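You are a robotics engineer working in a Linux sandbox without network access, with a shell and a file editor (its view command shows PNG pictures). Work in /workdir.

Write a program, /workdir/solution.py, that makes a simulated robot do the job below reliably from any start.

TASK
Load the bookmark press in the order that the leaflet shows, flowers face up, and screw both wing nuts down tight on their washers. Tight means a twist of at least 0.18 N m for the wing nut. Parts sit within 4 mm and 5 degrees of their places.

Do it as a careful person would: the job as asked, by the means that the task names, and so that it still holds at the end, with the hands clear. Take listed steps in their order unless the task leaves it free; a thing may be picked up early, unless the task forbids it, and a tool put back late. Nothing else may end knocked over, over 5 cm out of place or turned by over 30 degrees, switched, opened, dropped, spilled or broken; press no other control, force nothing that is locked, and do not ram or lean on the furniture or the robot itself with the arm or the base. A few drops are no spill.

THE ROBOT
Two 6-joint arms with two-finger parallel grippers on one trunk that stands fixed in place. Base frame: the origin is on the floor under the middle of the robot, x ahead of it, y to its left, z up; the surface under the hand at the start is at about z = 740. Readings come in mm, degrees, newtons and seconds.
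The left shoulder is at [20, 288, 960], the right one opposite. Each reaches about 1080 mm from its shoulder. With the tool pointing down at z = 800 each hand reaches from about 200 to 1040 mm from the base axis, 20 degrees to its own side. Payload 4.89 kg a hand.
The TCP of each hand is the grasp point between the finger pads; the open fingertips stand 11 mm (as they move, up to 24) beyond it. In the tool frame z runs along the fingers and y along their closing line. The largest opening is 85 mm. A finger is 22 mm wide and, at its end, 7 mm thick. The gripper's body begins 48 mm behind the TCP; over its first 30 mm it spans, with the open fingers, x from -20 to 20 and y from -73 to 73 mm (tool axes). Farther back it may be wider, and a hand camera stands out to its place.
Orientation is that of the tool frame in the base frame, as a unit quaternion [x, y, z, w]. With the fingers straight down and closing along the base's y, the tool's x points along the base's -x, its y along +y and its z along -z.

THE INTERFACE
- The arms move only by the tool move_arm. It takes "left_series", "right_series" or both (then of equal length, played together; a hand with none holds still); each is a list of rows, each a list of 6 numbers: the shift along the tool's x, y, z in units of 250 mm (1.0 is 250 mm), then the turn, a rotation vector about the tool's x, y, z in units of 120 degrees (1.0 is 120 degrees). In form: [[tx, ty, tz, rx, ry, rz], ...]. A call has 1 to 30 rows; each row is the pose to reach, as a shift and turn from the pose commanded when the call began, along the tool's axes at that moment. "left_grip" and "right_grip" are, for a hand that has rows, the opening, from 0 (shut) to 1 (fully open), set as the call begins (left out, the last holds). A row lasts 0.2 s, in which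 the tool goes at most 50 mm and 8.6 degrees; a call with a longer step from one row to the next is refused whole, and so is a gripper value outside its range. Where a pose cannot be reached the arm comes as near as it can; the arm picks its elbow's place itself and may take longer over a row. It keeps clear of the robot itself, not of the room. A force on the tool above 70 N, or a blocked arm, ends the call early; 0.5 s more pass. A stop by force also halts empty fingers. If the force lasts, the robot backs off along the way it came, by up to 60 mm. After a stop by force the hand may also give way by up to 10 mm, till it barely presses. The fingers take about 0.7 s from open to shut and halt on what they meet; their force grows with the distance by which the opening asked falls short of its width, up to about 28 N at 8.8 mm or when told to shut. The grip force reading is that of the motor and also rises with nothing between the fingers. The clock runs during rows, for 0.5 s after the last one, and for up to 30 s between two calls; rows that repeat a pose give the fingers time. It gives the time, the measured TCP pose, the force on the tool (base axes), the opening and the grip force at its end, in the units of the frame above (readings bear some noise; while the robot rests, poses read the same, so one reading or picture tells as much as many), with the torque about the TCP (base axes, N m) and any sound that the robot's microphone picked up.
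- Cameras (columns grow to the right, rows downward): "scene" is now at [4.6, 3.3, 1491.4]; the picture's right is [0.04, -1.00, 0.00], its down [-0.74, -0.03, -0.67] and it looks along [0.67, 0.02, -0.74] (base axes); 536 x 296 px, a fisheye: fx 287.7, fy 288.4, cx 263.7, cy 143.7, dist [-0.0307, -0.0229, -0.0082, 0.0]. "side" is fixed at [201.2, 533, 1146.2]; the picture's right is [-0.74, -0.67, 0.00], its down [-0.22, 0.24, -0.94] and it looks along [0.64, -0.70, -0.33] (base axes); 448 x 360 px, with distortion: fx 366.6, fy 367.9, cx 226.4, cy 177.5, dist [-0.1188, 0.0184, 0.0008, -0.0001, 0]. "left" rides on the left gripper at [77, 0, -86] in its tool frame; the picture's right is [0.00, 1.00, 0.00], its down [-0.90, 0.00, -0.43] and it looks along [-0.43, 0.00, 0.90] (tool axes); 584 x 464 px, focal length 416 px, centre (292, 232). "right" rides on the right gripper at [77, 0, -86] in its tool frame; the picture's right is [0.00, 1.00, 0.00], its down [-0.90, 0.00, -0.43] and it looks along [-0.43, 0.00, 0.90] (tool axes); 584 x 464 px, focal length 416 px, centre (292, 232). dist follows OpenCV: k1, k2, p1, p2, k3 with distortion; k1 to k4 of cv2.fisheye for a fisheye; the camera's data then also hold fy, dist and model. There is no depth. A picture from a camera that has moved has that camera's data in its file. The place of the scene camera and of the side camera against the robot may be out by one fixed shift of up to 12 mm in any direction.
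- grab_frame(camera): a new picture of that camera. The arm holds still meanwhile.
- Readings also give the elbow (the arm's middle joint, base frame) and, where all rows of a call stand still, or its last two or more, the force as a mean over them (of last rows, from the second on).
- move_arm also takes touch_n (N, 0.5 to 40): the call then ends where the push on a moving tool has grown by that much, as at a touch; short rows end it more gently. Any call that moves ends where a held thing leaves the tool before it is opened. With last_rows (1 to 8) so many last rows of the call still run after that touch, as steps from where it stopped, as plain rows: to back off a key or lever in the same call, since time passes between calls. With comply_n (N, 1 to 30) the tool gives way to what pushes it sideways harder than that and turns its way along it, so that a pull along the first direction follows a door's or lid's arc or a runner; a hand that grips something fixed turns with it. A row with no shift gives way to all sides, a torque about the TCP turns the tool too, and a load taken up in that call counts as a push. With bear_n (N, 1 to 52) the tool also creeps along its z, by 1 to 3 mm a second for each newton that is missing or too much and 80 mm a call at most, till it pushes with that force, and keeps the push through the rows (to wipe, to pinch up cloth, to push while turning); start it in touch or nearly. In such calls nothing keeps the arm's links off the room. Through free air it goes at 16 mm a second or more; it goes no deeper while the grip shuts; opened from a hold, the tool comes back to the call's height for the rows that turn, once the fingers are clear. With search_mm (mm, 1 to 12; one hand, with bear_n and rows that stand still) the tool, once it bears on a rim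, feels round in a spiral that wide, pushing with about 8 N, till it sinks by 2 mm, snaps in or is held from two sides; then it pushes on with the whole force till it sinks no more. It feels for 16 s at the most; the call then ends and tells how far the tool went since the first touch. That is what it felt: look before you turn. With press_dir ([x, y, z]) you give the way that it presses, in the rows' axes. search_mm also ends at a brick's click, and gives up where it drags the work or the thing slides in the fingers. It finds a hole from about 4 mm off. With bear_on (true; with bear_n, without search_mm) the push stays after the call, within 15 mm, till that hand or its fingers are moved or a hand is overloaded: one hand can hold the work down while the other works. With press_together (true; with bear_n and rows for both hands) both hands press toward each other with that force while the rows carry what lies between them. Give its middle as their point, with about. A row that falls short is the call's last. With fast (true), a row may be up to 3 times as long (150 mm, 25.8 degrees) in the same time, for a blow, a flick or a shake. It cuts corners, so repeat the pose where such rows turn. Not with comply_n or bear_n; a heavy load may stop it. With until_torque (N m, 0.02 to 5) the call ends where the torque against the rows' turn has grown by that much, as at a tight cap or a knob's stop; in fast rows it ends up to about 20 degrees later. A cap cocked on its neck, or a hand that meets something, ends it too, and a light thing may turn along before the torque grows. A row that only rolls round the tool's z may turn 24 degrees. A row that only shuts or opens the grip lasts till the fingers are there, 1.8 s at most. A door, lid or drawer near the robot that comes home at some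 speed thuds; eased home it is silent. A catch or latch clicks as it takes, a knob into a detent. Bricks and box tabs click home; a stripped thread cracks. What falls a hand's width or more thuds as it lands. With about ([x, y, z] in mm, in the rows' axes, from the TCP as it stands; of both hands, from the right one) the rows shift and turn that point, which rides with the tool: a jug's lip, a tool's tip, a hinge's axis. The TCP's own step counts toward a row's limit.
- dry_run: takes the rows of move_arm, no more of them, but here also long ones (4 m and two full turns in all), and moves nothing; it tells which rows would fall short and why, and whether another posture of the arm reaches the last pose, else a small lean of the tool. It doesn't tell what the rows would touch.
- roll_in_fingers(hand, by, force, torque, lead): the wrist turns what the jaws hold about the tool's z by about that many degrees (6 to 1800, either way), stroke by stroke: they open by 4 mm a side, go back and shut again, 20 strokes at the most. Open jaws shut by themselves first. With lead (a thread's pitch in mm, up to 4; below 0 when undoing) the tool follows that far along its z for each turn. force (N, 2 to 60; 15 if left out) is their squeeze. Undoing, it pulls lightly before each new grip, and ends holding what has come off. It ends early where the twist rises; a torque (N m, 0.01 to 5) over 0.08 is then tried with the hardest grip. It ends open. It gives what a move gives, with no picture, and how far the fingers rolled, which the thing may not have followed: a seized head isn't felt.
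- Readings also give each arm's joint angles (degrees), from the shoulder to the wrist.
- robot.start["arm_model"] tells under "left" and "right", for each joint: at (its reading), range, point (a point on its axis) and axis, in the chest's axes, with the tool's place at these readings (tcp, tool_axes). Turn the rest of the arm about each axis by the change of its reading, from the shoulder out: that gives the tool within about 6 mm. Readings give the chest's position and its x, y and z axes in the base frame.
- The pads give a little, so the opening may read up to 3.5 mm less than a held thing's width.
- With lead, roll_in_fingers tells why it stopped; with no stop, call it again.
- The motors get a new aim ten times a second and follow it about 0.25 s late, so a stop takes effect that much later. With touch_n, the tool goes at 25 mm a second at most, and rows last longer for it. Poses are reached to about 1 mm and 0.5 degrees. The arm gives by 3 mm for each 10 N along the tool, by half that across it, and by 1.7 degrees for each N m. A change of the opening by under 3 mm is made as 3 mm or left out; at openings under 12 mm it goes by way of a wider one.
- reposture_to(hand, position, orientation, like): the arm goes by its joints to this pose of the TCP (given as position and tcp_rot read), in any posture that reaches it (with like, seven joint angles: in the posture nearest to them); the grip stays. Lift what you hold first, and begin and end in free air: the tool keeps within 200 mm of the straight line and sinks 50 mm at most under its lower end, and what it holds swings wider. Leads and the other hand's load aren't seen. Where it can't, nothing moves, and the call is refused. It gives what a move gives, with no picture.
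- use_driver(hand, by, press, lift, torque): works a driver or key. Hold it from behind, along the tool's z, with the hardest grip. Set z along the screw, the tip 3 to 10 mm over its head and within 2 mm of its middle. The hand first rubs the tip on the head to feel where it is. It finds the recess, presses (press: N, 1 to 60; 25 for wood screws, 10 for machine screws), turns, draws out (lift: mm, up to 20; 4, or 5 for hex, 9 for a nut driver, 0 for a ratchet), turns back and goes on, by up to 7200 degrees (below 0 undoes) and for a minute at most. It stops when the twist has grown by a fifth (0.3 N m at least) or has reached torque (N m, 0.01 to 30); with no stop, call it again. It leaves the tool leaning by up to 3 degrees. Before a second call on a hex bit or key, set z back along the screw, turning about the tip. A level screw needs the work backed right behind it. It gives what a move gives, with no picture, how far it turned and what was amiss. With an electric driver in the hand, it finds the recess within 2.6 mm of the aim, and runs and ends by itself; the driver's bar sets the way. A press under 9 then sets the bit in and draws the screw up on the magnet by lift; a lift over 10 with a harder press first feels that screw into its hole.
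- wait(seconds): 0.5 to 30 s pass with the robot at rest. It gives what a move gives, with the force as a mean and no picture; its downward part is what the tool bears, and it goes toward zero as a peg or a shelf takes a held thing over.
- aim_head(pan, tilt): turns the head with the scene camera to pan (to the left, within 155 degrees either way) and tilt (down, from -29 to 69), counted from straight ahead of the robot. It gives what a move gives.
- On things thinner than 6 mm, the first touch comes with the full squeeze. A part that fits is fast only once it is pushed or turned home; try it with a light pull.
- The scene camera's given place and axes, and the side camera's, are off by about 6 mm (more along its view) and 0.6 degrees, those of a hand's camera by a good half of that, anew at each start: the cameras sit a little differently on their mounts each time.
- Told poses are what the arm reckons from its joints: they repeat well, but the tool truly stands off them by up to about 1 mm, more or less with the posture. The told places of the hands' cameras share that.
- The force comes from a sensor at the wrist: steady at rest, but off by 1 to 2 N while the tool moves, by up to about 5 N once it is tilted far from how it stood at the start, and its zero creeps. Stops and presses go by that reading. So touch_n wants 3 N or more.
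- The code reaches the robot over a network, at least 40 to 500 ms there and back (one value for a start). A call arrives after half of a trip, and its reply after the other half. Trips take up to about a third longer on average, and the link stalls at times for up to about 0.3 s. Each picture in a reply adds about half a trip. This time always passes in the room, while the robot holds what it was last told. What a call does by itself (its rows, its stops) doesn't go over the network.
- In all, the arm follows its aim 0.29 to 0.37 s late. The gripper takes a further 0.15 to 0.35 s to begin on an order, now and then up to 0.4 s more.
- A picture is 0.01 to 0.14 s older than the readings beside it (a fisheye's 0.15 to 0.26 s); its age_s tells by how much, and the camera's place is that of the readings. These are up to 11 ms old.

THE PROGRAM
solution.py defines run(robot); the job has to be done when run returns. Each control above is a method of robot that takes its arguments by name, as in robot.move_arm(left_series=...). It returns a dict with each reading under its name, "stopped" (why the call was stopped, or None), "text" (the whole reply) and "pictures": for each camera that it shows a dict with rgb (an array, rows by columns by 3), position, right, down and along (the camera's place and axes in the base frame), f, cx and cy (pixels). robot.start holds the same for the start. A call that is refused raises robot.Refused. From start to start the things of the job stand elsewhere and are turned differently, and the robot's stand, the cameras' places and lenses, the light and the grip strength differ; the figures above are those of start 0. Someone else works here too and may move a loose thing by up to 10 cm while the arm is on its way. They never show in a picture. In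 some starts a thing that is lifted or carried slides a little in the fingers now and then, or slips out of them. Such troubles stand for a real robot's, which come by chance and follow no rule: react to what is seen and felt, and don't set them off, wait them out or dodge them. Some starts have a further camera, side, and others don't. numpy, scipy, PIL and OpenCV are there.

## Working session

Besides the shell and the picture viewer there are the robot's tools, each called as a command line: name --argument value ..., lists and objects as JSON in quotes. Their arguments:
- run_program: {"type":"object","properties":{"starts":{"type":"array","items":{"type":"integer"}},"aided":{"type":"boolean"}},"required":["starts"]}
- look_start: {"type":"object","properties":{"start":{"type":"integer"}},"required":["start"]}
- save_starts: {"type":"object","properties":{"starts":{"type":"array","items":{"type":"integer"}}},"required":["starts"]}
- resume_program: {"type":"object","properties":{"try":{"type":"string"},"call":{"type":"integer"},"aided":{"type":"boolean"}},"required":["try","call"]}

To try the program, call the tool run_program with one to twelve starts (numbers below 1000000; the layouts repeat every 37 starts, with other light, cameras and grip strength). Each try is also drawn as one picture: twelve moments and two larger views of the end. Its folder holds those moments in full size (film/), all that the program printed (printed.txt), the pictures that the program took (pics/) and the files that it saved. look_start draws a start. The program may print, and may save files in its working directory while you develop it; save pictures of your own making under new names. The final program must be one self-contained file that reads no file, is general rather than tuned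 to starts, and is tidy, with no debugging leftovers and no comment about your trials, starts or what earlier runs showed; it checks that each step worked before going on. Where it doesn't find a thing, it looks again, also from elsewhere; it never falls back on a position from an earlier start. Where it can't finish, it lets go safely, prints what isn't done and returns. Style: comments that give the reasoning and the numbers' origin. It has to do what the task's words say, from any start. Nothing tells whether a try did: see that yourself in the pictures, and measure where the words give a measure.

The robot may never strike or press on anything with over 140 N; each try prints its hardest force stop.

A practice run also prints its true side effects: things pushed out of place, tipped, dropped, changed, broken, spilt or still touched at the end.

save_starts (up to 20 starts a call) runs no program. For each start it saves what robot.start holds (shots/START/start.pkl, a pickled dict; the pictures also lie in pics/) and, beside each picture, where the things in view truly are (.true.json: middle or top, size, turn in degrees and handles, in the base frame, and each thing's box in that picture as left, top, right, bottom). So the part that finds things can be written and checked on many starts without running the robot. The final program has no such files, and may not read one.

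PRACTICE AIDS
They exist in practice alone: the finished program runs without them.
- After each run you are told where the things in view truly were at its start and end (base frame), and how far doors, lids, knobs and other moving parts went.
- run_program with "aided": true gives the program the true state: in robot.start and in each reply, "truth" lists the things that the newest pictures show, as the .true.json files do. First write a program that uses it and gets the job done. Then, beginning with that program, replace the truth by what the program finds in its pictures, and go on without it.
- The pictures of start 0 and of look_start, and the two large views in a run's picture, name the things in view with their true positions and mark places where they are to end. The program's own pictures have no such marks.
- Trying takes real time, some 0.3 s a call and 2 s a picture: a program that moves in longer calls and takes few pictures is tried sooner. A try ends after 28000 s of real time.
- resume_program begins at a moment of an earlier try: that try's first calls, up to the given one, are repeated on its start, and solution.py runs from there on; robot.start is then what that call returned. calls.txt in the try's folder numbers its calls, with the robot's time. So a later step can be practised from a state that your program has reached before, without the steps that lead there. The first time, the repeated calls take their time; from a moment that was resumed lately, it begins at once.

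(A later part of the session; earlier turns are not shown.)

```bash
cd /workdir; python dev/final.py; cat src/a_core.py src/c_calibrate.py src/c_fallen.py src/c_leaflet.py
```

```text
1937 lines; long: [1110]
used once: ['run'] []
unused in touch_table ['self']
unused in calibrate ['self']
unused in check_hold ['self']
unused in release ['self']
unused in lower ['self']
unused in turn_nut ['self']
undefined: set()
"""Load a bookmark press as its leaflet shows and screw the wing nuts tight.

The hand cameras find the parts and read the leaflet. The press is set where both hands reach it,
and parts that lie too far off are first brought nearer. Each layer is threaded on the studs with a
stud in sight through its hole. For the nuts one hand holds the press while the other turns.
Whenever a step doesn't check out, the table is looked over anew and the job goes on from there.

Lengths are in mm and angles in degrees, in the base frame unless said otherwise.
"""
import functools
import itertools
from collections import Counter

import cv2
import numpy as np
from scipy import ndimage
from scipy.optimize import least_squares
from scipy.spatial.transform import Rotation

# ---------------------------------------------------------------------------------------------
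# The kit, as measured on its parts. Heights count from the table top.
# ---------------------------------------------------------------------------------------------
TABLE = 740.0                    # as the task gives it; a fingertip's touch refines it per hand
LENGTH, WIDTH = 176.0, 54.0      # base, blotters, cards and top board share one outline
STUD_SPAN = 73.0                 # studs and holes lie this far to either side of the middle
STUD_TOP = 81.0
HOLE_RADIUS = 4.2
REST_TOP, REST_BAR_TOP = 9.0, 7.0    # battens that carry the sheets, and their cross bars
BLOTTERS = ("white", "pink", "blue", "green")
SHEETS = BLOTTERS + ("card",)
SMALL = ("washer", "nut")
SIZE = {**{kind: (LENGTH, WIDTH, 3.9) for kind in SHEETS},
        "board": (LENGTH, WIDTH, 14.0), "base": (LENGTH, WIDTH, 16.0),
        "washer": (22.0, 22.0, 6.0), "nut": (37.0, 16.0, 18.0), "stud": (6.0, 6.0, STUD_TOP),
        "rest": (108.0, 85.0, REST_TOP)}    # the stretch of a rest that belongs to one sheet
GRIP_WIDTH = {**{kind: WIDTH for kind in SIZE}, "washer": 22.0, "nut": 15.5}    # a nut by its hub

# ---------------------------------------------------------------------------------------------
# The robot. Link lengths are those of arm_model, the camera's mount that of the task's text.
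# ---------------------------------------------------------------------------------------------
UPPER_ARM, FOREARM, SIDE_OFFSET, WRIST_LINK, TOOL_LENGTH = 425.0, 392.0, 134.0, 100.0, 242.0
OPEN, FINGER_WIDTH = 85.0, 22.0
DOWN = np.diag([-1.0, 1.0, -1.0])    # tool axes with the fingers down and the camera nearest
CAMERA_AT = np.array([76.8, 0.0, -86.3])
CAMERA_AXES = Rotation.from_euler("ZYX", [90, 0, -25.46], degrees=True).as_matrix()
TRAVEL_Z = TABLE + STUD_TOP + 50     # fingertips (24 below the TCP) clear the studs by 26


def debug(*what):
    print(*what)


class Trouble(Exception):
    """A step went wrong in a way that a fresh look and another go may mend."""


def unit(angle):
    """Level unit vector at this heading."""
    return np.array([np.cos(np.radians(angle)), np.sin(np.radians(angle))])


def heading(vector):
    return np.degrees(np.arctan2(vector[1], vector[0]))


def half_turn(angle):
    """The angle brought into -90..90: every part of the kit looks the same after half a turn."""
    return (angle + 90.0) % 180.0 - 90.0


def tip_length(opening):
    """How far the fingertips stand beyond the TCP; measured by touching the table."""
    return float(np.interp(opening, [0, 10, 22, 40, 54, 66, 85],
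                           [23.8, 24.2, 24.1, 22.4, 20.0, 17.4, 10.6]))


@functools.cache
def skin(opening):
    """Points on the gripper and its camera, in tool axes. The task's text gives the fingers' and
    the body's measures; the links between them and the camera's case are estimates."""
    half, tip = opening / 2, tip_length(opening)
    # Cross sections from the tips back: z, half the width in x, inner and outer y.
    sections = np.array([[tip, 11, half, half + 7], [tip - 33, 11, half, half + 8],
                         [tip - 49, 14, half, half + 31], [-48, 20, 0, half + 31],
                         [-70, 20, 0, max(62, half + 31)], [-90, 38, 0, 66], [-150, 45, 0, 45]])
    points = [(x, y, z) for x in np.linspace(50, 100, 11) for y in np.linspace(-22, 22, 9)
              for z in (-74, -95)]
    for z in np.arange(tip, -150, -5.0):
        wide, inner, outer = (np.interp(-z, -sections[:, 0], sections[:, k]) for k in (1, 2, 3))
        points += [(x, side * y, z) for x in np.linspace(-wide, wide, 7)
                   for y in np.linspace(inner, outer, 8) for side in (1, -1)]
    return np.array(points)


# A pose is [x, y, z, yaw, lean_x, lean_y]: the tool is turned by yaw about the vertical, and then
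# leant so that the fingers point toward (lean_x, lean_y) by that many degrees. Blending such
# poses never winds the last joint the wrong way round.
def make_pose(xy, z, yaw=0.0, lean=(0.0, 0.0)):
    return np.array([xy[0], xy[1], z, yaw, lean[0], lean[1]], float)


def raised(pose, height):
    return pose + [0, 0, height, 0, 0, 0]


def shifted(pose, way):
    return pose + [way[0], way[1], 0, 0, 0, 0]


def axes_of(pose):
    lean = Rotation.from_rotvec([pose[5], -pose[4], 0.0], degrees=True)
    return (lean * Rotation.from_euler("z", pose[3], degrees=True)).as_matrix() @ DOWN


def pose_of(position, axes):
    z = axes[:, 2]
    lean = z[:2] / max(np.hypot(z[0], z[1]), 1e-9) * np.degrees(np.arccos(min(1.0, -z[2])))
    upright = Rotation.from_rotvec([-lean[1], lean[0], 0.0], degrees=True).as_matrix() @ axes
    return np.array([*position, heading(-upright[:, 0]), *lean])


class Hand:
    """One arm: what it reads, what it was last told, and how it is moved."""

    def __init__(self, robot, side):
        self.robot, self.side = robot, side
        chest = np.array(robot.start["chest position"], float)
        self.root = chest + robot.start["arm_model"][side]["point"][0]
        self.table = TABLE               # the table's height in this arm's own reckoning
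        self.mount_error = np.zeros(6)   # of the camera, in its own axes (mm, degrees)
        self.table_colour = None
        self.calibrated = False
        self.held, self.hold = None, None    # the part in the fingers, and its pose in tool axes
        self.parked = False
        self.read(robot.start)
        self.aim = self.pose.copy()
        # How far from its root the upright tool reaches at any working height.
        self.span = self.drawn_in(make_pose(self.root[:2] + [950, 0], TRAVEL_Z))[0] - self.root[0]

    def read(self, reply):
        self.position = np.array(reply[self.side + "_position"], float)
        self.axes = Rotation.from_quat(reply[self.side + "_tcp_rot"]).as_matrix()
        self.pose = pose_of(self.position, self.axes)
        self.pose[3] += 360 * round((self.facing(self.position) - self.pose[3]) / 360)
        self.gap = reply[self.side + "_finger_gap"]
        self.force = np.array(reply.get(self.side + "_mean force", reply[self.side + "_ft_force"]))
        self.torque = np.array(reply[self.side + "_torque"], float)

    # -- reach ----------------------------------------------------------------------------------
    def facing(self, xy):
        """The heading of the arm's plane with the wrist over this place. The last joint turns the
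        tool by up to 175 degrees to either side of it."""
        aside = np.degrees(np.arcsin(SIDE_OFFSET / self.distance(xy)))
        return heading(self.outward(xy)) + np.sign(self.root[1]) * aside

    def spare_reach(self, pose):
        """How much farther the arm could stretch at this pose; below 0 it is out of reach."""
        tool = axes_of(pose)[:, 2]
        wrist = pose[:3] - TOOL_LENGTH * tool
        plane = self.facing(wrist)
        ahead, across = np.append(unit(plane), 0.0), np.append(unit(plane + 90), 0.0)
        link = np.cross(tool, across)
        wrist = wrist - WRIST_LINK * link / np.linalg.norm(link) - self.root
        # With the elbow bent by less than 15 degrees the arm follows its aim poorly.
        longest = (UPPER_ARM + FOREARM) * np.cos(np.radians(15 / 2))
        return longest - np.hypot(wrist @ ahead, wrist[2])

    def reaches(self, pose):
        return self.spare_reach(raised(pose, 25)) >= 0

    def distance(self, xy):
        return np.linalg.norm(np.asarray(xy)[..., :2] - self.root[:2], axis=-1)

    def outward(self, xy):
        """Level direction from this arm's root to a place."""
        return unit(heading(np.asarray(xy[:2]) - self.root[:2]))

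    def drawn_in(self, pose):
        """The pose, drawn toward the arm's root as far as it takes to reach it."""
        pose = pose.copy()
        while (spare := self.spare_reach(pose)) < -0.5:
            pose[:2] += spare * self.outward(pose)
        return pose

    # -- motion ---------------------------------------------------------------------------------
    def _call(self, poses, opening=None, **stops):
        """One move_arm call through these poses. Returns why it was stopped, or None."""
        axes, rows = axes_of(self.aim), []
        for pose in poses:
            turn = Rotation.from_matrix(axes.T @ axes_of(pose)).as_rotvec(degrees=True)
            if turn[2] * (pose[3] - self.aim[3]) > 120 ** 2:    # past half a turn: keep its sense
                turn *= 1 - 360 / np.linalg.norm(turn)
            rows.append([*(axes.T @ (pose[:3] - self.aim[:3]) / 250), *(turn / 120)])
        call = {self.side + "_series": np.array(rows).tolist(), **stops}
        if opening is not None:
            call[self.side + "_grip"] = float(np.clip(opening / OPEN, 0, 1))
        reply = self.robot.move_arm(**call)
        self.read(reply)
        self.parked = False
        # The joints stick and slip by about 0.6 mm, so the pose that was ordered is the better
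        # guess of the next call's origin, unless the call was cut short or fell short.
        miss = self.pose - poses[-1]
        short = np.abs(miss[:3]).max() > 4 or np.abs(miss[3:]).max() > 1.5
        self.aim = self.pose.copy() if reply["stopped"] or short else poses[-1] + 0.25 * miss
        if short and "out of reach" in reply["text"]:
            raise Trouble(f"the {self.side} arm fell short of its pose")
        return reply["stopped"]

    def move(self, *waypoints, step=40.0, turn=8.0, rest=1, opening=None, **stops):
        """Go straight from waypoint to waypoint, by at most step mm and turn degrees a row."""
        poses, last = [], self.aim
        for pose in waypoints:
            way = pose - last
            count = max(np.linalg.norm(way[:3]) / step,
                        (abs(way[3]) + np.linalg.norm(way[4:])) / turn, 1)
            poses += [self.drawn_in(last + way * share)
                      for share in np.linspace(0, 1, int(np.ceil(count)) + 1)[1:]]
            poses.append(poses[-1])    # or the arm cuts the corner
            last = pose
        poses += [poses[-1]] * rest
        for first in range(0, len(poses), 30):
            if stopped := self._call(poses[first:first + 30], opening, **stops):
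                return stopped
        return None

    def go(self, *waypoints, **how):
        """A move through free air: a stop on the way is trouble."""
        if stopped := self.move(*waypoints, **how):
            raise Trouble(stopped)

    def travel(self, pose, height=TRAVEL_Z, **how):
        """Go up to the height if need be, across, and down to the pose."""
        start, end = self.aim.copy(), pose.copy()
        start[2], end[2] = max(start[2], height), max(end[2], height)
        self.go(*([start] if start[2] > self.aim[2] + 1 else []), end,
                *([pose] if end[2] > pose[2] + 1 else []), **how)

    def settle(self, pose, within=0.3):
        """Go to a pose nearby, and make up for what the sticking joints leave undone."""
        order = pose.copy()
        for _ in range(5):
            self.go(order, step=10, rest=2)
            miss = pose - self.pose
            # A turn of 0.2 degrees moves a sheet's holes by a quarter of a millimetre.
            if np.linalg.norm(miss[:2]) < within and abs(miss[3]) < 0.7 * within:
                break
            order += 0.7 * miss

    def feel(self, pose, step=2.0, force=3.5):
        """Creep to a pose. Returns whether something was touched on the way."""
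        return self.move(pose, step=step, touch_n=force) is not None

    def grip(self, opening, at=None):
        """Open or shut the fingers and wait for them: 0.7 s of travel after 0.75 s of delay."""
        self._call([self.aim if at is None else at] * 6, opening)
        return self.gap

    def roll(self, angle, step, **stops):
        """Turn about the tool's own axis, clockwise from above. Returns whether it was stopped."""
        shares = np.linspace(0, 1, int(np.ceil(abs(angle) / step)) + 1)[1:]
        poses = [self.aim - [0, 0, 0, angle * share, 0, 0] for share in shares]
        return self._call(poses + poses[-1:], **stops) is not None

    def park(self):
        """Out of the other arm's way, above everything on the table."""
        if not self.parked:
            # The kit lies some 130 mm to the right of the robot's middle.
            xy = self.root[:2] + [480, -130 - np.sign(self.root[1]) * 60]
            self.travel(make_pose(xy, TABLE + 280), rest=0)
            self.parked = True

    # -- what it holds --------------------------------------------------------------------------
    def take(self, thing):
        """Note that this part is in the fingers, just where it is now."""
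        self.held = thing.kind
        self.hold = (self.axes.T @ (thing.place[:3] - self.position),
                     self.axes.T @ turn_of(thing.place))

    def load(self):
        """The held part where it should be now."""
        angles = Rotation.from_matrix(self.axes @ self.hold[1]).as_euler("xyz", degrees=True)
        return Thing(self.held, [*(self.position + self.axes @ self.hold[0]), *angles])

    def bulk(self):
        """Points on the hand and on the underside of its load, in tool axes."""
        half = np.array(SIZE[self.held][:2]) / 2
        load = at_height(grid(-half, half + 1, min(half) / 3).reshape(-1, 2), 0)
        return np.vstack([skin(round(self.gap)), self.hold[0] + load @ self.hold[1].T])

    def pose_for(self, xy, z, yaw):
        """The pose that has the held part level, its underside's middle at this place."""
        axes = turn_of([0, 0, 0, 0, 0, yaw]) @ self.hold[1].T
        return pose_of(np.array([*xy, z]) - axes @ self.hold[0], axes)

    # -- the camera -----------------------------------------------------------------------------
    def look(self):
        return View(self, self.robot.grab_frame(camera=self.side)["pictures"][self.side])

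    def look_from(self, pose):
        """Go to a pose with the fingers wide open, come to rest there, and look."""
        self.travel(pose, rest=2, opening=OPEN)
        return self.look()

    def camera_over(self, xy, z, yaw):
        """The upright pose at height z that has the camera straight above a place."""
        pose = make_pose(xy, z, yaw)
        pose[:2] -= (axes_of(pose) @ (CAMERA_AT + CAMERA_AXES @ self.mount_error[:3]))[:2]
        return pose

    def viewpoint(self, target, distance, yaw=0.0, row=165):
        """A pose that shows the target this far off, in a row above the fingers (rows 297 on).
        The tool leans outward only as far as the reach demands."""
        ray = CAMERA_AXES @ [0, (row - 232) / 416, 1]
        in_tool = CAMERA_AT + distance * ray / np.linalg.norm(ray)
        for lean in range(0, 41, 4):
            pose = make_pose((0, 0), 0, yaw, lean * self.outward(target))
            pose[:3] = target - axes_of(pose) @ in_tool
            if self.spare_reach(pose) >= 0:
                break
        return self.drawn_in(pose)


# ---------------------------------------------------------------------------------------------
# Calibrating a hand's camera, finding what has fallen, reading the leaflet
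# ---------------------------------------------------------------------------------------------
def match_patch(template, view, middle, reach, pitch):
    """The pixel at which a view shows the middle of this top view of a patch, or None."""
    half = (len(template) - 1) / 2 * pitch + reach
    area = middle + at_height(grid((-half, -half), (half + 0.01, half + 0.01), pitch), 0)
    match = cv2.matchTemplate(read_at(view.rgb, view.project(area), cv2.INTER_CUBIC), template,
                              cv2.TM_CCOEFF_NORMED)
    i, j = np.unravel_index(match.argmax(), match.shape)
    if match[i, j] < 0.9 or min(i, j) == 0 or max(i, j) == len(match) - 1:
        return None
    between = [0.5 * (a - c) / (a - 2 * b + c) for a, b, c in (match[i - 1:i + 2, j],
                                                                 match[i, j - 1:j + 2])]
    return view.project(middle + [*((np.array([i, j]) + between) * pitch - reach), 0])


def fit_mount(views, blotter):
    """The camera's mounting error that makes all views agree on where the blotter's three flowers
    are, and what misfit is left, in pixels. The first view is the pattern for the others."""
    pitch, error = 0.4, views[0].hand.mount_error
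    flowers = at_height([blotter.xy + along * unit(blotter.yaw) for along in (-36, 0, 36)],
                        blotter.z + SIZE[blotter.kind][2])
    patch = at_height(grid((-16, -16), (16.01, 16.01), pitch), 0)
    for reach in (14, 4):
        sightings = []
        for number, flower in enumerate(flowers):
            template = read_at(views[0].rgb, views[0].project(flower + patch), cv2.INTER_CUBIC)
            pixels = [(view, match_patch(template, view, flower, reach, pitch)) for view in views]
            sightings += [(view, number, pixel) for view, pixel in pixels if pixel is not None]

        def misses(values):
            for view in views:
                view.mount(values[:6])
            flowers[:, :2] = values[6:].reshape(-1, 2)
            return np.concatenate([view.project(flowers[number]) - pixel
                                   for view, number, pixel in sightings])

        if any(sum(seen is view for seen, _, _ in sightings) < 2 for view in views):
            return error, np.inf
        values = least_squares(misses, np.append(error, flowers[:, :2])).x
        error, misfit = values[:6], misses(values).std()
    return error, misfit


def find_fallen_slab(views, lost, others):
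    """The slab that was lost here, at whatever slant it has come to lie; None if it doesn't show.
    Its colour has to show inside its outline and not outside, in all views at once."""
    names = [list(COLOURS).index(name) for name in ALIKE.get(lost.kind, [lost.kind])]
    evidence = []
    for view in views:
        for other in others:    # card, board and base would be taken for one another
            if {other.kind, lost.kind} <= set(ALIKE["card"]):
                view.hide(other.corners())
        image = np.where(np.isin(view.labels, names), 1, -1) * view.clear
        evidence.append(cv2.GaussianBlur(image.astype(np.float32), (0, 0), 1))
    points, weights = [], []    # rings inside and outside the outline, of 22 points each
    for beyond in (-8, -4, -1.3, 1.3, 4, 8):
        x, y = LENGTH / 2 + beyond, WIDTH / 2 + beyond
        points += [(along, side * y) for along in np.linspace(-78, 78, 7) for side in (1, -1)]
        points += [(end * x, across) for across in np.linspace(-18, 18, 4) for end in (1, -1)]
        weights += [-np.sign(beyond)] * 22
    points = at_height(points, SIZE[lost.kind][2] / 2)

    def score(places):
        turns = Rotation.from_euler("xyz", places[:, 3:], degrees=True).as_matrix()
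        world = points @ turns.transpose(0, 2, 1) + places[:, None, :3]
        return np.mean([read_at(image, view.project(world)) * weights
                        for image, view in zip(evidence, views)], (0, 2))

    # Scatter guesses, and breed from the best of them with less and less scatter.
    random, scope = np.random.default_rng(0), np.array([90, 90, 45, 40, 30, 60])
    middle = [*lost.xy, views[0].table + 40, 0, 0, lost.yaw]
    places = middle + scope * random.uniform(-1, 1, (12000, 6))
    for scatter in np.geomspace(0.25, 0.004, 40):
        best = places[np.argsort(-score(places))[:60]]
        brood = np.repeat(best, 12, 0) + scatter * scope * random.normal(size=(720, 6))
        places = np.vstack([best, brood])
    # A slab in full view scores nearly 1, one that leans on the press about 0.55.
    if score(best[:1]) < 0.4:
        return None
    # Colour tells the place to some 3 mm and 4 degrees, too roughly for a sheet's thin edge.
    place = fit_outline(views, slab_outline(lost.kind), best[0], range(6), (4, 3, 2))[0]
    debug("fallen", best[0], score(best[:1]), place)
    return Thing(lost.kind, place)


def find_fallen_small(views, kind, others):
    """The washer or nut that was lost; None if it doesn't show. It lies on the table or on one of
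    the other things: at that height at which two views agree on its place."""
    find, pairs = find_washers if kind == "washer" else find_nuts, []
    alike = [other for other in others if other.kind == kind]
    for z in {views[0].table} | {round(other.top) for other in others if other.kind not in SMALL}:
        seen = [[thing for thing in find(view, z)
                 if all(other.distance(thing.xy) > 0 for other in alike)] for view in views]
        pairs += [(np.linalg.norm(one.xy - two.xy), one)
                  for lists in itertools.combinations(seen, 2)
                  for one, two in itertools.product(*lists)]
    apart, thing = min(pairs, key=lambda pair: pair[0], default=(np.inf, None))
    debug("fallen", apart, thing and thing.place)
    return thing if apart < 2.5 else None


# The leaflet's inks, taken like COLOURS but against its paper. Each step's drawing shows the new
# part in full colour above the earlier ones, which are faded.
INKS = {"card": (-0.75, 0.33, -0.52), "pink": (-0.5, 0.33, 0.05), "blue": (-0.45, -0.24, 0.15),
        "green": (-0.35, -0.15, -0.38), "faded wood": (-0.35, 0.14, -0.22), "paper": (0, 0, 0),
        "line": (-0.8, 0, 0)}


def drawing_rows(tones):
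    """The rows of five evenly spaced drawings, from the top down, as pixels (row, column)."""
    ink = cv2.morphologyEx(tones[..., 0], cv2.MORPH_BLACKHAT, np.ones((61, 61))) > 0.2
    # Drop lines and lettering, and fill in the pale layers. A drawing is some 60 x 30 pixels.
    ink = cv2.morphologyEx(ink.astype(np.float32), cv2.MORPH_OPEN, np.ones((5, 9)))
    ink = cv2.morphologyEx(ink, cv2.MORPH_CLOSE, np.ones((13, 1)))
    spots = np.reshape(peaks(cv2.GaussianBlur(ink, (0, 0), 17, sigmaY=10), 0.35, (41, 61)), (-1, 2))
    rows = []
    for first in sorted(spots, key=lambda spot: spot[0]):
        row = [first]
        while len(beside := spots[(np.abs(spots - row[-1] - [0, 70]) < [18, 24]).all(1)]):
            row.append(beside[0])
        if len(row) == 5:
            rows.append(row)
    return rows


def read_leaflet(rgb):
    """The order of the layers, from an upright picture of the leaflet; None if it isn't legible.
    The first two rows show the base, the eight sheets and the top board."""
    tones = tones_of(rgb)
    rows = drawing_rows(tones)
    if len(rows) != 2:
        return None
    shares = []
    for row, column in (rows[0] + rows[1])[1:9]:
        cell = tones[max(row - 26, 0):row + 10, max(column - 28, 0):column + 28].reshape(-1, 1, 3)
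        cell = cell - np.median(cell[cell[..., 0] >= np.percentile(cell[..., 0], 85)], 0)
        nearest = np.linalg.norm((cell - list(INKS.values())) * [0.5, 1, 1], axis=-1).argmin(1)
        shares.append(np.bincount(nearest, minlength=len(INKS)) / len(nearest))
    order = ["white"] * len(shares)    # the one sheet that is drawn without ink
    for kind in ["card"] * 4 + ["pink", "blue", "green"]:
        left = np.array(shares)[:, list(INKS).index(kind)] * np.equal(order, "white")
        if left.max() < 0.05:
            return None
        order[left.argmax()] = kind
    return ["base", *order, "board"]
```

```bash
cd /workdir; cat src/d_bench.py src/e_plan.py src/g_run.py
```

```text
# ---------------------------------------------------------------------------------------------
# What is known of the table
# ---------------------------------------------------------------------------------------------
class Press(Thing):
    """The base, with what has been put on it so far. Its two ends are called 1 and -1."""

    def __init__(self):
        super().__init__("base", np.zeros(6))
        self.layers = ["base"]
        self.fittings = {1: [], -1: []}    # "washer", "nut" and at last "tight", for either stud

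    top = property(lambda self: self.z + sum(SIZE[kind][2] for kind in self.layers))

    def wants(self):
        """How many parts of each kind are still to go on."""
        kit = Counter(BLOTTERS + ("card",) * 4 + ("board",) + SMALL * 2)
        return kit - Counter(self.layers + self.fittings[1] + self.fittings[-1])

    def refit(self, view, free, within):
        """The top layer as a view from above shows its long sides; the ends may be hidden."""
        kind = self.layers[-1]
        layer = Thing(kind, [*self.xy, self.top - SIZE[kind][2], 0, 0, self.yaw])
        layer = refit(view, layer, free, within, slab_outline(kind, 2))
        if layer:
            layer.place[:2] -= unit(self.yaw) * (unit(self.yaw) @ (layer.xy - self.xy))
        return layer

    def hide_in(self, view):
        """Leave out of a view what the press and the parts on its studs cover."""
        view.hide(self.corners())
        for end, parts in self.fittings.items():
            if parts:
                view.hide(self.nut(end).world(box_corners((-16, -16, -6), (16, 16, 24))))

    def stud(self, end):
        return Thing("stud", [*(self.xy + end * STUD_SPAN * unit(self.yaw)), self.z, 0, 0, 0])

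    def nut(self, end, above=0.0):
        """A nut on this end's stud, so far above its washer."""
        return Thing("nut", [*self.stud(end).xy, self.top + SIZE["washer"][2] + above, 0, 0, 0])

    def near_end(self, hand):
        return min((1, -1), key=lambda end: hand.distance(self.stud(end).xy))

    def inward(self, end):
        """The tool's yaw that has the camera over this end's stud and the TCP over the middle."""
        return heading(-end * unit(self.yaw))

    def seen_at(self, xy, yaw, table):
        """Take over a sighting, so that the two ends keep their names."""
        self.place = np.array([*xy, table, 0, 0, self.yaw + half_turn(yaw - self.yaw)])

    def find_in(self, view, layers):
        """The last of these layers, if the view shows it with the studs through it."""
        *lower, kind = layers
        stack = sum(SIZE[layer][2] for layer in lower)
        underside = view.table + stack
        guesses = guess_slabs(view, kind, underside) + [[*self.xy, underside, 0, 0, self.yaw]]
        # On the sides that face the camera, the plainest edge is the layer's or the whole stack's.
        return next((view.lay(slab, underside) for below in (stack, 0)
                     for slab in fit_slabs(view, kind, guesses, below)
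                     if abs(slab.z - underside) < 10 and studs_show(view, slab)), None)

    def revise(self, view, end):
        """Take over what a view from above shows on the stud at this end of the board. Returns
        whether that differs from what was thought."""
        nut = self.nut(end)
        brass = view.tone(nut.world(ring_edge((0, 0, 0), 9.5, 36)[0]))[:, 2]
        metal = view.shows(nut.world(ring_edge((0, 0, HUB_TOP + 3), 5, 36)[0]), *METAL)
        debug("on stud", np.percentile(brass, [25, 50, 75]), metal.mean())
        shown = ["washer"] * bool(np.median(brass) < -0.55) + ["nut"] * bool(metal.mean() > 0.5)
        if differs := shown != self.fittings[end][:2]:
            self.fittings[end] = shown
        return differs


class Bench:
    """The loose parts, the press, the rests, and where nothing else takes up the table."""
    PITCH = 3.0

    def __init__(self):
        self.loose, self.rests, self.press = [], [], Press()
        self.cells = grid(*WORK_AREA, self.PITCH)
        self.free = np.zeros(self.cells.shape[:2], bool)

    def map_table(self, views, movable=()):
        free = np.any([view.shows(at_height(self.cells, view.table), "table", "shade")
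                       for view in views], 0)
        for thing in movable:
            # In the views a part's top and its shadow lie beside its outline.
            free |= thing.distance(self.cells) < 10 + 0.4 * (thing.top - thing.z)
        # The floor can have the table's colour, but the table's wooden rim parts the two.
        patches = ndimage.label(ndimage.binary_opening(free, iterations=2))[0]
        self.free = patches == np.bincount(patches[patches > 0]).argmax()

    def take_stock(self, views):
        """Find everything anew. Returns whether the press was seen."""
        press = self.press
        # After a mishap the last layer may not have stayed on.
        for layers in [press.layers] + [press.layers[:-1]] * (len(press.layers) > 1):
            tops = [top for view in views if (top := press.find_in(view, layers))]
            if tops:
                # Of sightings at different places, that one counts which is nearest to the last.
                top = min(tops, key=lambda top: np.linalg.norm(top.xy - press.xy) - 80 * top.quality)
                press.layers = layers
                press.seen_at(top.xy, top.yaw, views[0].table)
                break
        else:
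            return False
        self.loose = []
        for view in views:
            press.hide_in(view)
        for kind, count in press.wants().items():
            things = [thing for view in views for thing in find_loose(view, kind)
                      if press.distance(thing.xy) > 6]
            self.loose += distinct(things, 12 if kind in SMALL else 45)[:count]
        if not self.rests:
            self.rests = [Thing("rest", [*sheet.xy, press.z, 0, 0, sheet.yaw])
                          for sheet in self.all(*SHEETS)]
        self.map_table(views, self.loose + [press])
        return True

    def all(self, *kinds):
        return [thing for thing in self.loose if thing.kind in kinds]

    def press_but(self, handled):
        """The stack and its studs as things to keep clear of, unless the base is being handled."""
        return [] if handled == "base" else [self.press, self.press.stud(1), self.press.stud(-1)]

    def missing(self):
        return self.press.wants() - Counter(thing.kind for thing in self.loose)

    def room(self, things):
        """For each cell, how far off the nearest of these things is, or anything not of the kit."""
        free = self.free.copy()
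        for thing in list(things) + self.rests:
            free &= thing.distance(self.cells) > 0
        return ndimage.distance_transform_edt(np.pad(free, 1))[1:-1, 1:-1] * self.PITCH

    def relief(self, carried):
        """For each cell, the height of what stands within 10 mm. What isn't of the kit is taken
        to be as tall as the studs."""
        press = self.press
        things = self.rests + self.loose + self.press_but(carried)
        heights, strange = np.full(self.free.shape, press.z), ~self.free
        for thing in things:
            near = thing.distance(self.cells) < 10
            heights[near] = np.maximum(heights[near], thing.top)
            strange &= ~near
        strange = ndimage.binary_opening(strange, iterations=2)    # specks don't count
        return np.where(ndimage.binary_dilation(strange, iterations=3), press.z + STUD_TOP, heights)

    def at_cells(self, values, xy):
        """What a map of the cells holds at these places."""
        return read_at(values.astype(np.float32), ((xy - WORK_AREA[0]) / self.PITCH)[..., ::-1])

    def in_the_way(self, pose, opening, of, margin=3.0):
        """What the gripper would come nearer than this to, at a pose for the part named."""
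        things = self.loose + self.rests * (of.kind in SMALL) + self.press_but(of.kind)
        points = pose[:3] + skin(opening) @ axes_of(pose).T
        return [thing for thing in things if thing is not of and thing.top > of.z + 1
                and thing.distance(pose[:2]) < 200 and thing.clearance(points) < margin]


# ---------------------------------------------------------------------------------------------
# Planning grips and places
# ---------------------------------------------------------------------------------------------
# What a small part needs between itself and the press to be gripped. A nut's wings dictate how the
# gripper stands, so its wide side may face the press.
BERTH = {"washer": 16.0, "nut": 38.0}


def tool_yaws(yaw):
    """The one or two tool yaws along this line that the last joint reaches, the smaller first."""
    yaws = half_turn(yaw) + np.array([0, 180, -180])
    return yaws[np.abs(yaws) <= 140]


def edge_pose(xy, z, yaw, lean, gap):
    """The pose that has the fingertips' lowest edge here, the fingers pointing away from the
    camera's side by this lean."""
    pose = make_pose(xy, z, yaw, lean * unit(yaw))
    pose[:3] -= axes_of(pose) @ [np.copysign(FINGER_WIDTH / 2, lean), 0, tip_length(gap)]
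    return pose


def on_rest(hand, thing):
    return abs(thing.z - hand.table - REST_TOP) < 2


class Grip:
    """A way to take a part by its middle. A rough grip only serves to bring a small part to a
    better place: it may lean or stand off the middle, and takes a nut however its wings lie."""

    def __init__(self, hand, thing, yaw, rough=False, lean=0.0, off=0.0):
        self.hand, self.thing, self.yaw = hand, thing, yaw
        self.rough, self.lean, self.off = rough, lean, off
        self.widest = SIZE[thing.kind][0] if rough else GRIP_WIDTH[thing.kind]
        self.opening = round(self.widest + 12)

    def pose(self):
        hand, thing, yaw = self.hand, self.thing, self.yaw
        if not self.rough and thing.kind != "washer":
            yaw += half_turn(thing.yaw - yaw)
        # The fingertips go as low as they can on the thin parts, but stay off what these lie on.
        tips = {"washer": 1.2, "nut": 1.2, "board": 4.0, "base": 7.0}.get(thing.kind, 0.8)
        if thing.kind in SHEETS and on_rest(hand, thing):
            tips = REST_BAR_TOP + 0.5 - REST_TOP
        short = np.interp(abs(self.lean), [0, 15], [FINGER_WIDTH / 2, 5]) + self.off
        return edge_pose(thing.xy - np.copysign(short, self.lean) * unit(yaw), thing.z + tips, yaw,
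                         self.lean, GRIP_WIDTH[thing.kind])


def find_grip(bench, thing, hands, rough=False):
    """The plainest grip that is in reach and has room, or None."""
    grips, stands = [], [(0, 0)]
    if rough:
        # Leaning gains reach; leaning and standing off, the fingers get at what touches the press.
        stands += [(lean, 0) for lean in range(4, 33, 4)] + [(8, 8), (-8, 8)]
    for hand in sorted(hands, key=lambda hand: hand.distance(thing.xy)):
        if rough or thing.kind == "washer":
            yaws = heading(hand.outward(thing.xy)) + np.array(sorted(range(-90, 91, 5), key=abs))
        else:
            yaws = tool_yaws(thing.yaw)
        grips += [Grip(hand, thing, yaw, rough, *stand) for yaw in yaws for stand in stands]
    grips = [grip for grip in grips if grip.hand.reaches(grip.pose())]
    ways = sorted(itertools.product(grips, (10, 2)),
                  key=lambda way: (way[0].off, way[0].lean, -way[1]))
    return next((grip for grip, margin in ways
                 if not bench.in_the_way(grip.pose(), grip.opening, thing, margin)), None)


def fallen_grips(bench, hand, slab):
    """The poses that straddle a fallen slab, the roomiest first."""
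    others, ways = bench.loose + bench.rests + bench.press_but(slab.kind), []
    # The shutting fingers count too, or they might take along a sheet that lies under this one.
    fingers = np.vstack([skin(WIDTH + 12), skin(WIDTH) * [1, 0.85, 1]])
    stations = [0] if slab.kind == "base" else range(-60, 61, 20)    # the base is heavy
    for yaw, along in itertools.product((0, 180), stations):
        choices = []
        # The tool stands square to the slab's face, or half upright where it can't reach so.
        # Where there is air under the slab, the fingertips go past its underside.
        for righted, tips in itertools.product((0, slab.place[4] / 2), (0.8, -1, -3)):
            axes = (turn_of(slab.place) @ turn_of([0, 0, 0, 0, -righted, 0])
                    @ turn_of([0, 0, 0, 0, 0, yaw]) @ DOWN)
            pose = pose_of(slab.world([along, 0, tips]) - tip_length(WIDTH) * axes[:, 2], axes)
            if abs(pose[3]) < 140 and hand.spare_reach(pose) > 0:
                points = pose[:3] + fingers @ axes.T
                gaps = [max(points[:, 2].min() - hand.table, 0)]
                gaps += [other.clearance(points) for other in others]
                cost = sum(1 / (gap + 0.3) for gap in gaps) + tips / 3
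                choices.append((cost + abs(along) / 40 + abs(righted) / 10, pose))
        ways += sorted(choices, key=lambda way: way[0])[:1]
    return [pose for _, pose in sorted(ways, key=lambda way: way[0])]


def nearest(hands, thing):
    return min(hands, key=lambda hand: hand.distance(thing.xy))


def raked(slab, hands):
    """The places, 10 mm apart, that a slab passes when it is drawn broadside into reach."""
    hand, way = nearest(hands, slab), [slab]
    while hand.distance(way[-1].xy) > hand.span:
        if len(way) > 20:
            raise Trouble(f"the {slab.kind} can't be drawn into reach")
        way.append(Thing(slab.kind, shifted(way[-1].place, -10 * unit(half_turn(slab.yaw + 90)))))
    return way


def footprint(xy, yaw):
    """Points all over a slab's outline, for an array of places."""
    local = grid((-LENGTH / 2, -WIDTH / 2), (LENGTH, WIDTH), 1)[:177:16, :55:27].reshape(-1, 2)
    return np.asarray(xy)[..., None, :] + local @ np.array([unit(yaw), unit(yaw + 90)])


def well_sited(bench, hands):
    """Whether both hands can load the press, each can work its own stud from its own side, and
    the top board can be drawn into reach with room left for a finger."""
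    press = bench.press
    return (all(hand.distance(press.xy) < hand.span for hand in hands)
            and abs(half_turn(press.yaw - 90)) < 30
            and all(raked(board, hands)[-1].distance(footprint(press.xy, press.yaw)).min() > 28
                    for board in bench.all("board")))


def choose_site(bench, hands):
    """A place for the press where it is well sited and leaves room to draw the top board into
    reach, and the small parts that have to give way to it; as few of these as can be."""
    press = bench.press
    fixed = [thing for thing in bench.loose if thing.kind not in SMALL]
    room = bench.room(fixed)
    spots = bench.cells[::2, ::2].reshape(-1, 2)
    spots = spots[np.all([hand.distance(spots) < hand.span - 8 for hand in hands], 0)]
    boards = [raked(board, hands)[-1] for board in bench.all("board")]
    best = None
    for yaw in range(70, 111, 10):
        points = footprint(spots, yaw)
        spare = bench.at_cells(room, points).min(-1)
        for board in boards:
            spare = np.minimum(spare, board.distance(points).min(-1) - 35)
        cost = (np.linalg.norm(spots - press.xy, axis=1) / 200 + abs(yaw - 90) / 50
                + np.maximum(25 - spare, 0) / 6 + 100 * (spare < 8))
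        for thing in bench.all(*SMALL):
            cost += thing.distance(points).min(-1) < BERTH[thing.kind]
        if best is None or cost.min() < best[0]:
            best = cost.min(), Thing("base", [*spots[cost.argmin()], press.z, 0, 0, yaw])
    if best[0] >= 100:
        raise Trouble("there is no room for the press within both hands' reach")
    site = best[1]
    return site, [thing for thing in bench.all(*SMALL)
                  if thing.distance(footprint(site.xy, site.yaw)).min() < BERTH[thing.kind]]


def choose_spot(bench, grip, hands, keep_off):
    """Where to put a small part down: in both hands' reach, with room all round, near by."""
    thing = grip.thing
    room = bench.room([other for other in bench.loose if other is not thing])
    # The press is tall, so it wants a wider berth than the flat things.
    for other in [bench.press, *keep_off]:
        room = np.minimum(room, other.distance(bench.cells) - 25)
    score = np.minimum(room, 36) - np.linalg.norm(bench.cells - thing.xy, axis=-1) / 50
    score[np.any([hand.distance(bench.cells) > hand.span - 10 for hand in hands], 0)] = -np.inf
    for index in np.argsort(-score, axis=None)[:600:3]:
        spot = bench.cells.reshape(-1, 2)[index]
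        pose = shifted(grip.pose(), spot - thing.xy)
        if room.flat[index] > 14 and not bench.in_the_way(pose, grip.opening, thing, 6):
            return spot
    raise Trouble(f"there is no room to put the {thing.kind} down")


def run(robot):
    job = Job(robot)

    def attempt(name, action):
        try:
            action()
        # A ValueError is that of a fit or a choice that had nothing to work on.
        except (Trouble, robot.Refused, ValueError) as trouble:
            print(f"While trying to {name}: {trouble}")
            job.surveyed = False

    # A mishap costs two turns, a look and another go, and so may bringing a part within reach.
    # Twenty turns without headway mean that more of them won't help.
    least_left, turns = np.inf, 0
    while (step := job.next_step()) and turns < 20:
        attempt(*step)
        turns += 1
        if job.order and len(job.undone()) < least_left:
            least_left, turns = len(job.undone()), 0
    attempt("let go", job.let_go)
    for hand in job.hands:
        attempt(f"draw the {hand.side} hand back", hand.park)
    print("Not done: " + ", ".join(job.undone()) if job.undone() else "The job is done.")
```

```bash
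cd /workdir; sed -n 1,300p src/f_job.py
```

```text
# ---------------------------------------------------------------------------------------------
# The job
# ---------------------------------------------------------------------------------------------
TWIST = 0.35       # N m: twice what the task asks, as the wrist's reading scatters by 0.03
WING_ROOM = 46     # an opening that clears a nut's wings however they stand


class Job:
    def __init__(self, robot):
        self.hands = [Hand(robot, "left"), Hand(robot, "right")]
        self.bench = Bench()
        self.press = self.bench.press
        self.order = None        # the layers as the leaflet shows them
        self.surveyed = False
        self.origin = None       # the place that the part in hand was taken from
        self.searches = []       # the goes that are left at fetching a part that has fallen

    def other(self, hand):
        return self.hands[hand is self.hands[0]]

    def use(self, hand):
        """This hand, with the other one out of its way."""
        self.other(hand).park()
        return hand

    # -- getting to know the table ----------------------------------------------------------------
    def look_around(self, hand, yaw):
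        """Four views of this hand's side of the table, from 380 mm: about a pixel a millimetre."""
        self.use(hand)
        ys = (-90, 130) if hand.side == "left" else (-170, -430)
        views = []
        for x, y in ((720, ys[0]), (930, ys[0]), (930, ys[1]), (720, ys[1])):
            views.append(hand.look_from(hand.viewpoint(np.array([x, y, hand.table]), 380, yaw)))
        return views

    def touch_table(self, hand, views):
        """Feel the table's height with shut fingers, on the roomiest bare spot in easy reach."""
        bench = Bench()
        bench.map_table(views)
        room = bench.room([]) * (hand.distance(bench.cells) < hand.span - 25)
        pose = make_pose(bench.cells.reshape(-1, 2)[room.argmax()], TABLE + tip_length(0))
        hand.travel(raised(pose, 25), opening=0)
        touched = hand.feel(raised(pose, -15))
        if not touched or abs(hand.position[2] - pose[2]) > 4:
            raise Trouble("the table wasn't felt where it should be")
        hand.table = hand.position[2] - tip_length(0)
        hand.go(raised(pose, 60), rest=0)

    def calibrate(self, hand, views):
        """Find how the camera really sits on the hand, from six views of one blotter's flowers."""
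        sheets = [thing for view in views for kind in SHEETS for thing in find_loose(view, kind)]
        # The blotter's height has to be known: one that is level with the others is on its rest.
        blotters = [sheet for sheet in sheets if sheet.kind in BLOTTERS
                    and abs(sheet.z - np.median([other.z for other in sheets])) < 4]
        if not blotters:
            raise Trouble("no blotter was seen")
        blotter = min(blotters, key=lambda thing: hand.distance(thing.xy))
        blotter.place[2] = hand.table + REST_TOP
        across, views = half_turn(blotter.yaw + 90), []
        # Turns about the tool tell where the camera is, changes of height how it is tilted, and
        # level shifts how it is turned.
        for yaw, height, ahead, aside in ((0, 85, 20, 0), (0, 160, 20, 70), (0, 160, -70, -70),
                                          (-90, 85, 0, 0), (90, 85, 0, 0), (120, 120, 20, 0)):
            yaw += across
            xy = blotter.xy + ahead * unit(yaw) + aside * unit(yaw + 90)
            views.append(hand.look_from(make_pose(xy, hand.table + height, yaw)))
        error, misfit = fit_mount(views, blotter)
        debug("cal", hand.side, hand.table, error, misfit)
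        if misfit > 0.5:
            raise Trouble("the camera's views don't agree")
        hand.mount_error, hand.calibrated = error, True

    def survey(self):
        """Find the press and all loose parts; from other sides too, if any don't show."""
        self.let_go()
        if self.searches:
            self.retrieve(*self.searches.pop(0))
            self.searches = []
        views = []
        for yaw in (0, 70, -70):
            for hand in self.hands:
                new = self.look_around(hand, yaw)
                if not hand.calibrated:
                    self.touch_table(hand, new)
                    self.calibrate(hand, [view.anew() for view in new])
                views += [view.anew() for view in new]
            self.surveyed = self.bench.take_stock(views)
            debug("stock", self.press.place, self.press.layers[-1], [(t.kind, *t.xy.astype(int).tolist()) for t in self.bench.loose])
            if self.surveyed and not self.bench.missing():
                return
        if not self.surveyed:
            raise Trouble("the press wasn't seen")

    def study_leaflet(self):
        """The leaflet stands behind the kit, at some 1130 mm. The hand that is leant toward it has
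        its camera below the fingers, so the picture is upside down."""
        hand = self.use(self.hands[1])
        middle = np.mean([thing.xy[1] for thing in self.bench.rests + [self.press]])
        for x, aside in itertools.product((790, 750), (0, -60, 60, -120, 120)):
            view = hand.look_from(make_pose((x, middle + aside), TABLE + 260, 0, (54, 0)))
            self.order = read_leaflet(view.rgb[::-1, ::-1])
            if self.order:
                print("The leaflet's order:", ", ".join(self.order))
                hand.park()
                return
        hand.park()
        raise Trouble("the leaflet couldn't be read")

    # -- close looks ------------------------------------------------------------------------------
    def look_at(self, hand, thing, yaw):
        """Measure a loose part's place from nearby, just before it is touched. Returns whether
        it is still where the plans were made for."""
        distance, row = (200, 110) if thing.kind in SMALL else (230, 220)
        pose = hand.viewpoint(np.array([*thing.xy, thing.top]), distance, yaw, row)
        view = self.use(hand).look_from(raised(pose, max(0, TRAVEL_Z - pose[2])))
        others = [other for other in self.bench.all(thing.kind) if other is not thing]
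        seen = min((seen for seen in find_loose(view, thing.kind)
                    if all(other.distance(seen.xy) > 0 for other in others)),
                   key=lambda seen: np.linalg.norm(seen.xy - thing.xy), default=None)
        if seen is None:
            raise Trouble(f"the {thing.kind} isn't where it was")
        if thing.kind in BLOTTERS and not face_of(view, seen)[1]:
            raise Trouble(f"the {thing.kind} blotter doesn't lie flowers up")
        moved = np.linalg.norm(seen.xy - thing.xy)
        # A picture tells a part's height to 2 or 3 mm; what it can lie on tells the rest.
        supports = hand.table + np.array([0, REST_TOP] if thing.kind in SHEETS else [0])
        thing.place = view.lay(seen, supports[np.abs(supports - seen.z).argmin()]).place
        return moved < 8

    def look_at_press(self, hand, end):
        """Check the top layer, and measure the studs from straight above the one at this end: the
        layers have 1.2 mm of play on them, which is all that the next one has to spare."""
        press, kind = self.press, self.press.layers[-1]
        pose = hand.camera_over(press.stud(end).xy, TRAVEL_Z, press.inward(end))
        view = self.use(hand).look_from(pose)
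        press.place[2] = hand.table
        top = press.refit(view, (0, 1, 2, 5), 7)
        debug("top", kind, top and (top.top - press.top, face_of(view, top)))
        if top is None or abs(top.top - press.top) > 5 or face_of(view, top)[0] != kind:
            raise Trouble(f"the press doesn't show where it was, with the {kind} on top")
        press.seen_at(top.xy, top.yaw, hand.table)
        near = None if "nut" in press.fittings[end] else find_stud(view, press.stud(end), 6)
        if near is None and kind == "board":    # a nut's hub hides the stud's end
            near = find_hub(view, press.nut(end, 4))
        if near is None:
            raise Trouble("the stud doesn't show where it should")
        press.place[:2] += near - press.stud(end).xy
        if "nut" not in press.fittings[-end]:
            far, _, found = fit_outline(view, flanks_outline(press.top - press.z + 8),
                                        press.stud(-end).place, (0, 1), (6, 3, 2))
            debug("far", far - press.stud(-end).place, found)
            if found[:2].min() > 0.5:
                yaw = heading(far[:2] - near)
                press.seen_at(near + STUD_SPAN * unit(yaw), yaw, hand.table)
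        return view

    # -- taking and putting down ------------------------------------------------------------------
    def pick(self, grip):
        """Take a part that has just been looked at."""
        hand, thing, pose = grip.hand, grip.thing, grip.pose()
        self.use(hand).travel(raised(pose, 24), opening=grip.opening, rest=3)
        view = hand.look()
        if thing is self.press:
            there = thing.refit(view, (0, 1), 3)
        else:
            self.press.hide_in(view)
            hidden = thing.kind in SMALL and view.sees(thing.corners()).mean() < 0.5
            there = hidden or refit(view, thing, (0, 1) if thing.kind in SMALL else (0, 1, 2), 3)
        if not there:
            raise Trouble(f"the {thing.kind} has been moved")
        if hand.feel(pose, step=4):
            if hand.position[2] > pose[2] + 1.5:
                raise Trouble(f"the fingers met something beside the {thing.kind}")
            pose[2] = hand.position[2] + 0.5
        hand.settle(pose, 0.5)
        gap = hand.grip(0)
        debug("pick", hand.side, thing.kind, thing.place, "miss", hand.pose - pose, "gap", gap)
        if not GRIP_WIDTH[thing.kind] - 4 < gap < grip.widest + 2.5:
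            raise Trouble(f"the {thing.kind} wasn't gripped")
        # The pads have centred it, and turned it into line unless they hold a nut's wing tips.
        across = unit(pose[3] + 90)
        thing.place[:2] -= across * (across @ (thing.xy - hand.position[:2]))
        if gap < GRIP_WIDTH[thing.kind] + 5:
            thing.place[5] += half_turn(hand.pose[3] - thing.yaw)
        hand.take(thing)
        self.origin = thing.place.copy()
        if thing is not self.press:
            self.bench.loose.remove(thing)

    def carry(self, hand, *poses):
        """Take the load through these poses no higher than it takes to clear things by 6 mm, so
        that it has little way to fall if it slips."""
        relief, bulk = self.bench.relief(hand.held), hand.bulk()
        height, last = -np.inf, hand.aim

        def reach(pose):
            if np.abs(hand.aim - [*pose[:2], height, *pose[3:]]).max() > 1:
                hand.go(raised(pose, height - pose[2]), step=25, rest=0)

        for goal in poses:
            way = goal - last
            count = max(np.linalg.norm(way[:2]) / 8, np.abs(way[3:]).max() / 4)
            for pose in np.linspace(last, goal, int(count) + 2):
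                points = bulk @ axes_of(pose).T
                below = self.bench.at_cells(relief, pose[:2] + points[:, :2])
                least = (below - points[:, 2]).max() + 6
                if least > height:
                    if np.isfinite(height):
                        reach(last)
                    height = max(least + 3, hand.aim[2])
                    reach(last)
                last = pose
            reach(goal)

    def check_hold(self, hand, view):
        """Measure how the part lies in the fingers. Returns how far that differs from before."""
        before = hand.load()
        free = {"washer": (0, 1), "nut": (0, 1, 5)}.get(hand.held, (0, 1, 2, 4, 5))
        thing = refit(view, before, free, 7, held_washer_outline if hand.held == "washer" else None)
        if thing is None:
            raise Trouble(f"the {hand.held} doesn't sit in the fingers as it should")
        slid = np.linalg.norm(thing.corners() - before.corners(), axis=1).max()
        # A small part is seen at a slant here, less well than it was before the grip.
        if thing.kind not in SMALL or np.linalg.norm(thing.xy - before.xy) > 0.8:
            hand.take(thing)
        return slid

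    def release(self, hand, opening):
        hand.grip(opening)
        hand.held = None
        hand.go(raised(hand.aim, 24), step=10, rest=0)

    def put_down(self, hand, xy, z, yaw):
        """Lay the load down level, its underside's middle at this place."""
        pose = hand.pose_for(xy, z + 0.3, yaw)
        self.carry(hand, pose)
        hand.feel(pose, step=3)
        thing = hand.load()
        self.release(hand, hand.gap + 12)
        if thing.kind == "base":
            self.press.place = np.array([*thing.xy, z, 0, 0, thing.yaw])
        else:
            self.bench.loose.append(Thing(thing.kind, [*thing.xy, z, 0, 0, thing.yaw]))

    def put_back(self, hand):
        """Put the load down where it was taken from, the same way round if the wrist allows."""
        xy, z, yaw = self.origin[:2], self.origin[2], self.origin[5]
        self.put_down(hand, xy, z, yaw + 180 * (abs(hand.pose_for(xy, z, yaw)[3]) > 140))

    def retrieve(self, hand, lost, go):
        """Find a part that has slipped out of the fingers here, and lay it out anew. Each further
        go looks from other sides."""
        views = []
        for yaw in (-90, -10, 70):
            pose = hand.viewpoint(np.array([*lost.xy, hand.table + 20]), 310, yaw + 25 * go, 215)
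            views.append(self.use(hand).look_from(pose))
        if lost.kind in SMALL:
            self.retrieve_small(hand, lost, views)
        else:
            self.retrieve_slab(hand, lost, views, go)

    def retrieve_small(self, hand, lost, views):
        """Take a fallen washer or nut to a free spot."""
        bench, press = self.bench, self.press
        # It may have fallen onto a stud, which is where it was to go.
        for end in (1, -1):
            if (press.layers[-1] == "board" and press.stud(end).distance(lost.xy) < 12
                    and press.revise(self.look_at_press(hand, end), end)):
                return
        fitted = [Thing(lost.kind, press.stud(end).place)
                  for end, parts in press.fittings.items() if lost.kind in parts]
        thing = find_fallen_small(views, lost.kind, bench.loose + bench.rests + [press] + fitted)
        if thing is None:
            raise Trouble(f"the fallen {lost.kind} doesn't show")
        bench.loose.append(thing)
        try:
            self.shift(thing, just_seen=True)
        finally:
            bench.loose = [other for other in bench.loose if other is not thing]

    def retrieve_slab(self, hand, lost, views, go):
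        """Put a fallen slab back where it was taken from. Each go tries the next best grip."""
        press, kind = self.press, lost.kind
        # It may have fallen onto the studs, which is where it was to go.
        tops = [press.find_in(view, press.layers + [kind]) for view in views if kind != "base"]
        if any(top and np.linalg.norm(top.xy - press.xy) < 10 for top in tops):
            press.layers.append(kind)
            return
        slab = find_fallen_slab(views, lost, self.bench.loose + [press] * (kind != "base"))
        if slab is None or not (poses := fallen_grips(self.bench, hand, slab)):
            raise Trouble(f"the fallen {kind} can't be got at")
        pose = poses[go % len(poses)]
        # The fingers come along their own line, and stop short if they touch something.
        along = np.append(axes_of(pose)[:, 2], [0, 0, 0])
        hand.travel(pose + along * (TRAVEL_Z - pose[2]) / along[2], opening=WIDTH + 12)
        if hand.feel(pose, step=4):
            pose = hand.aim - 0.4 * along
        if abs(hand.grip(0, pose) - WIDTH) > 4:
```

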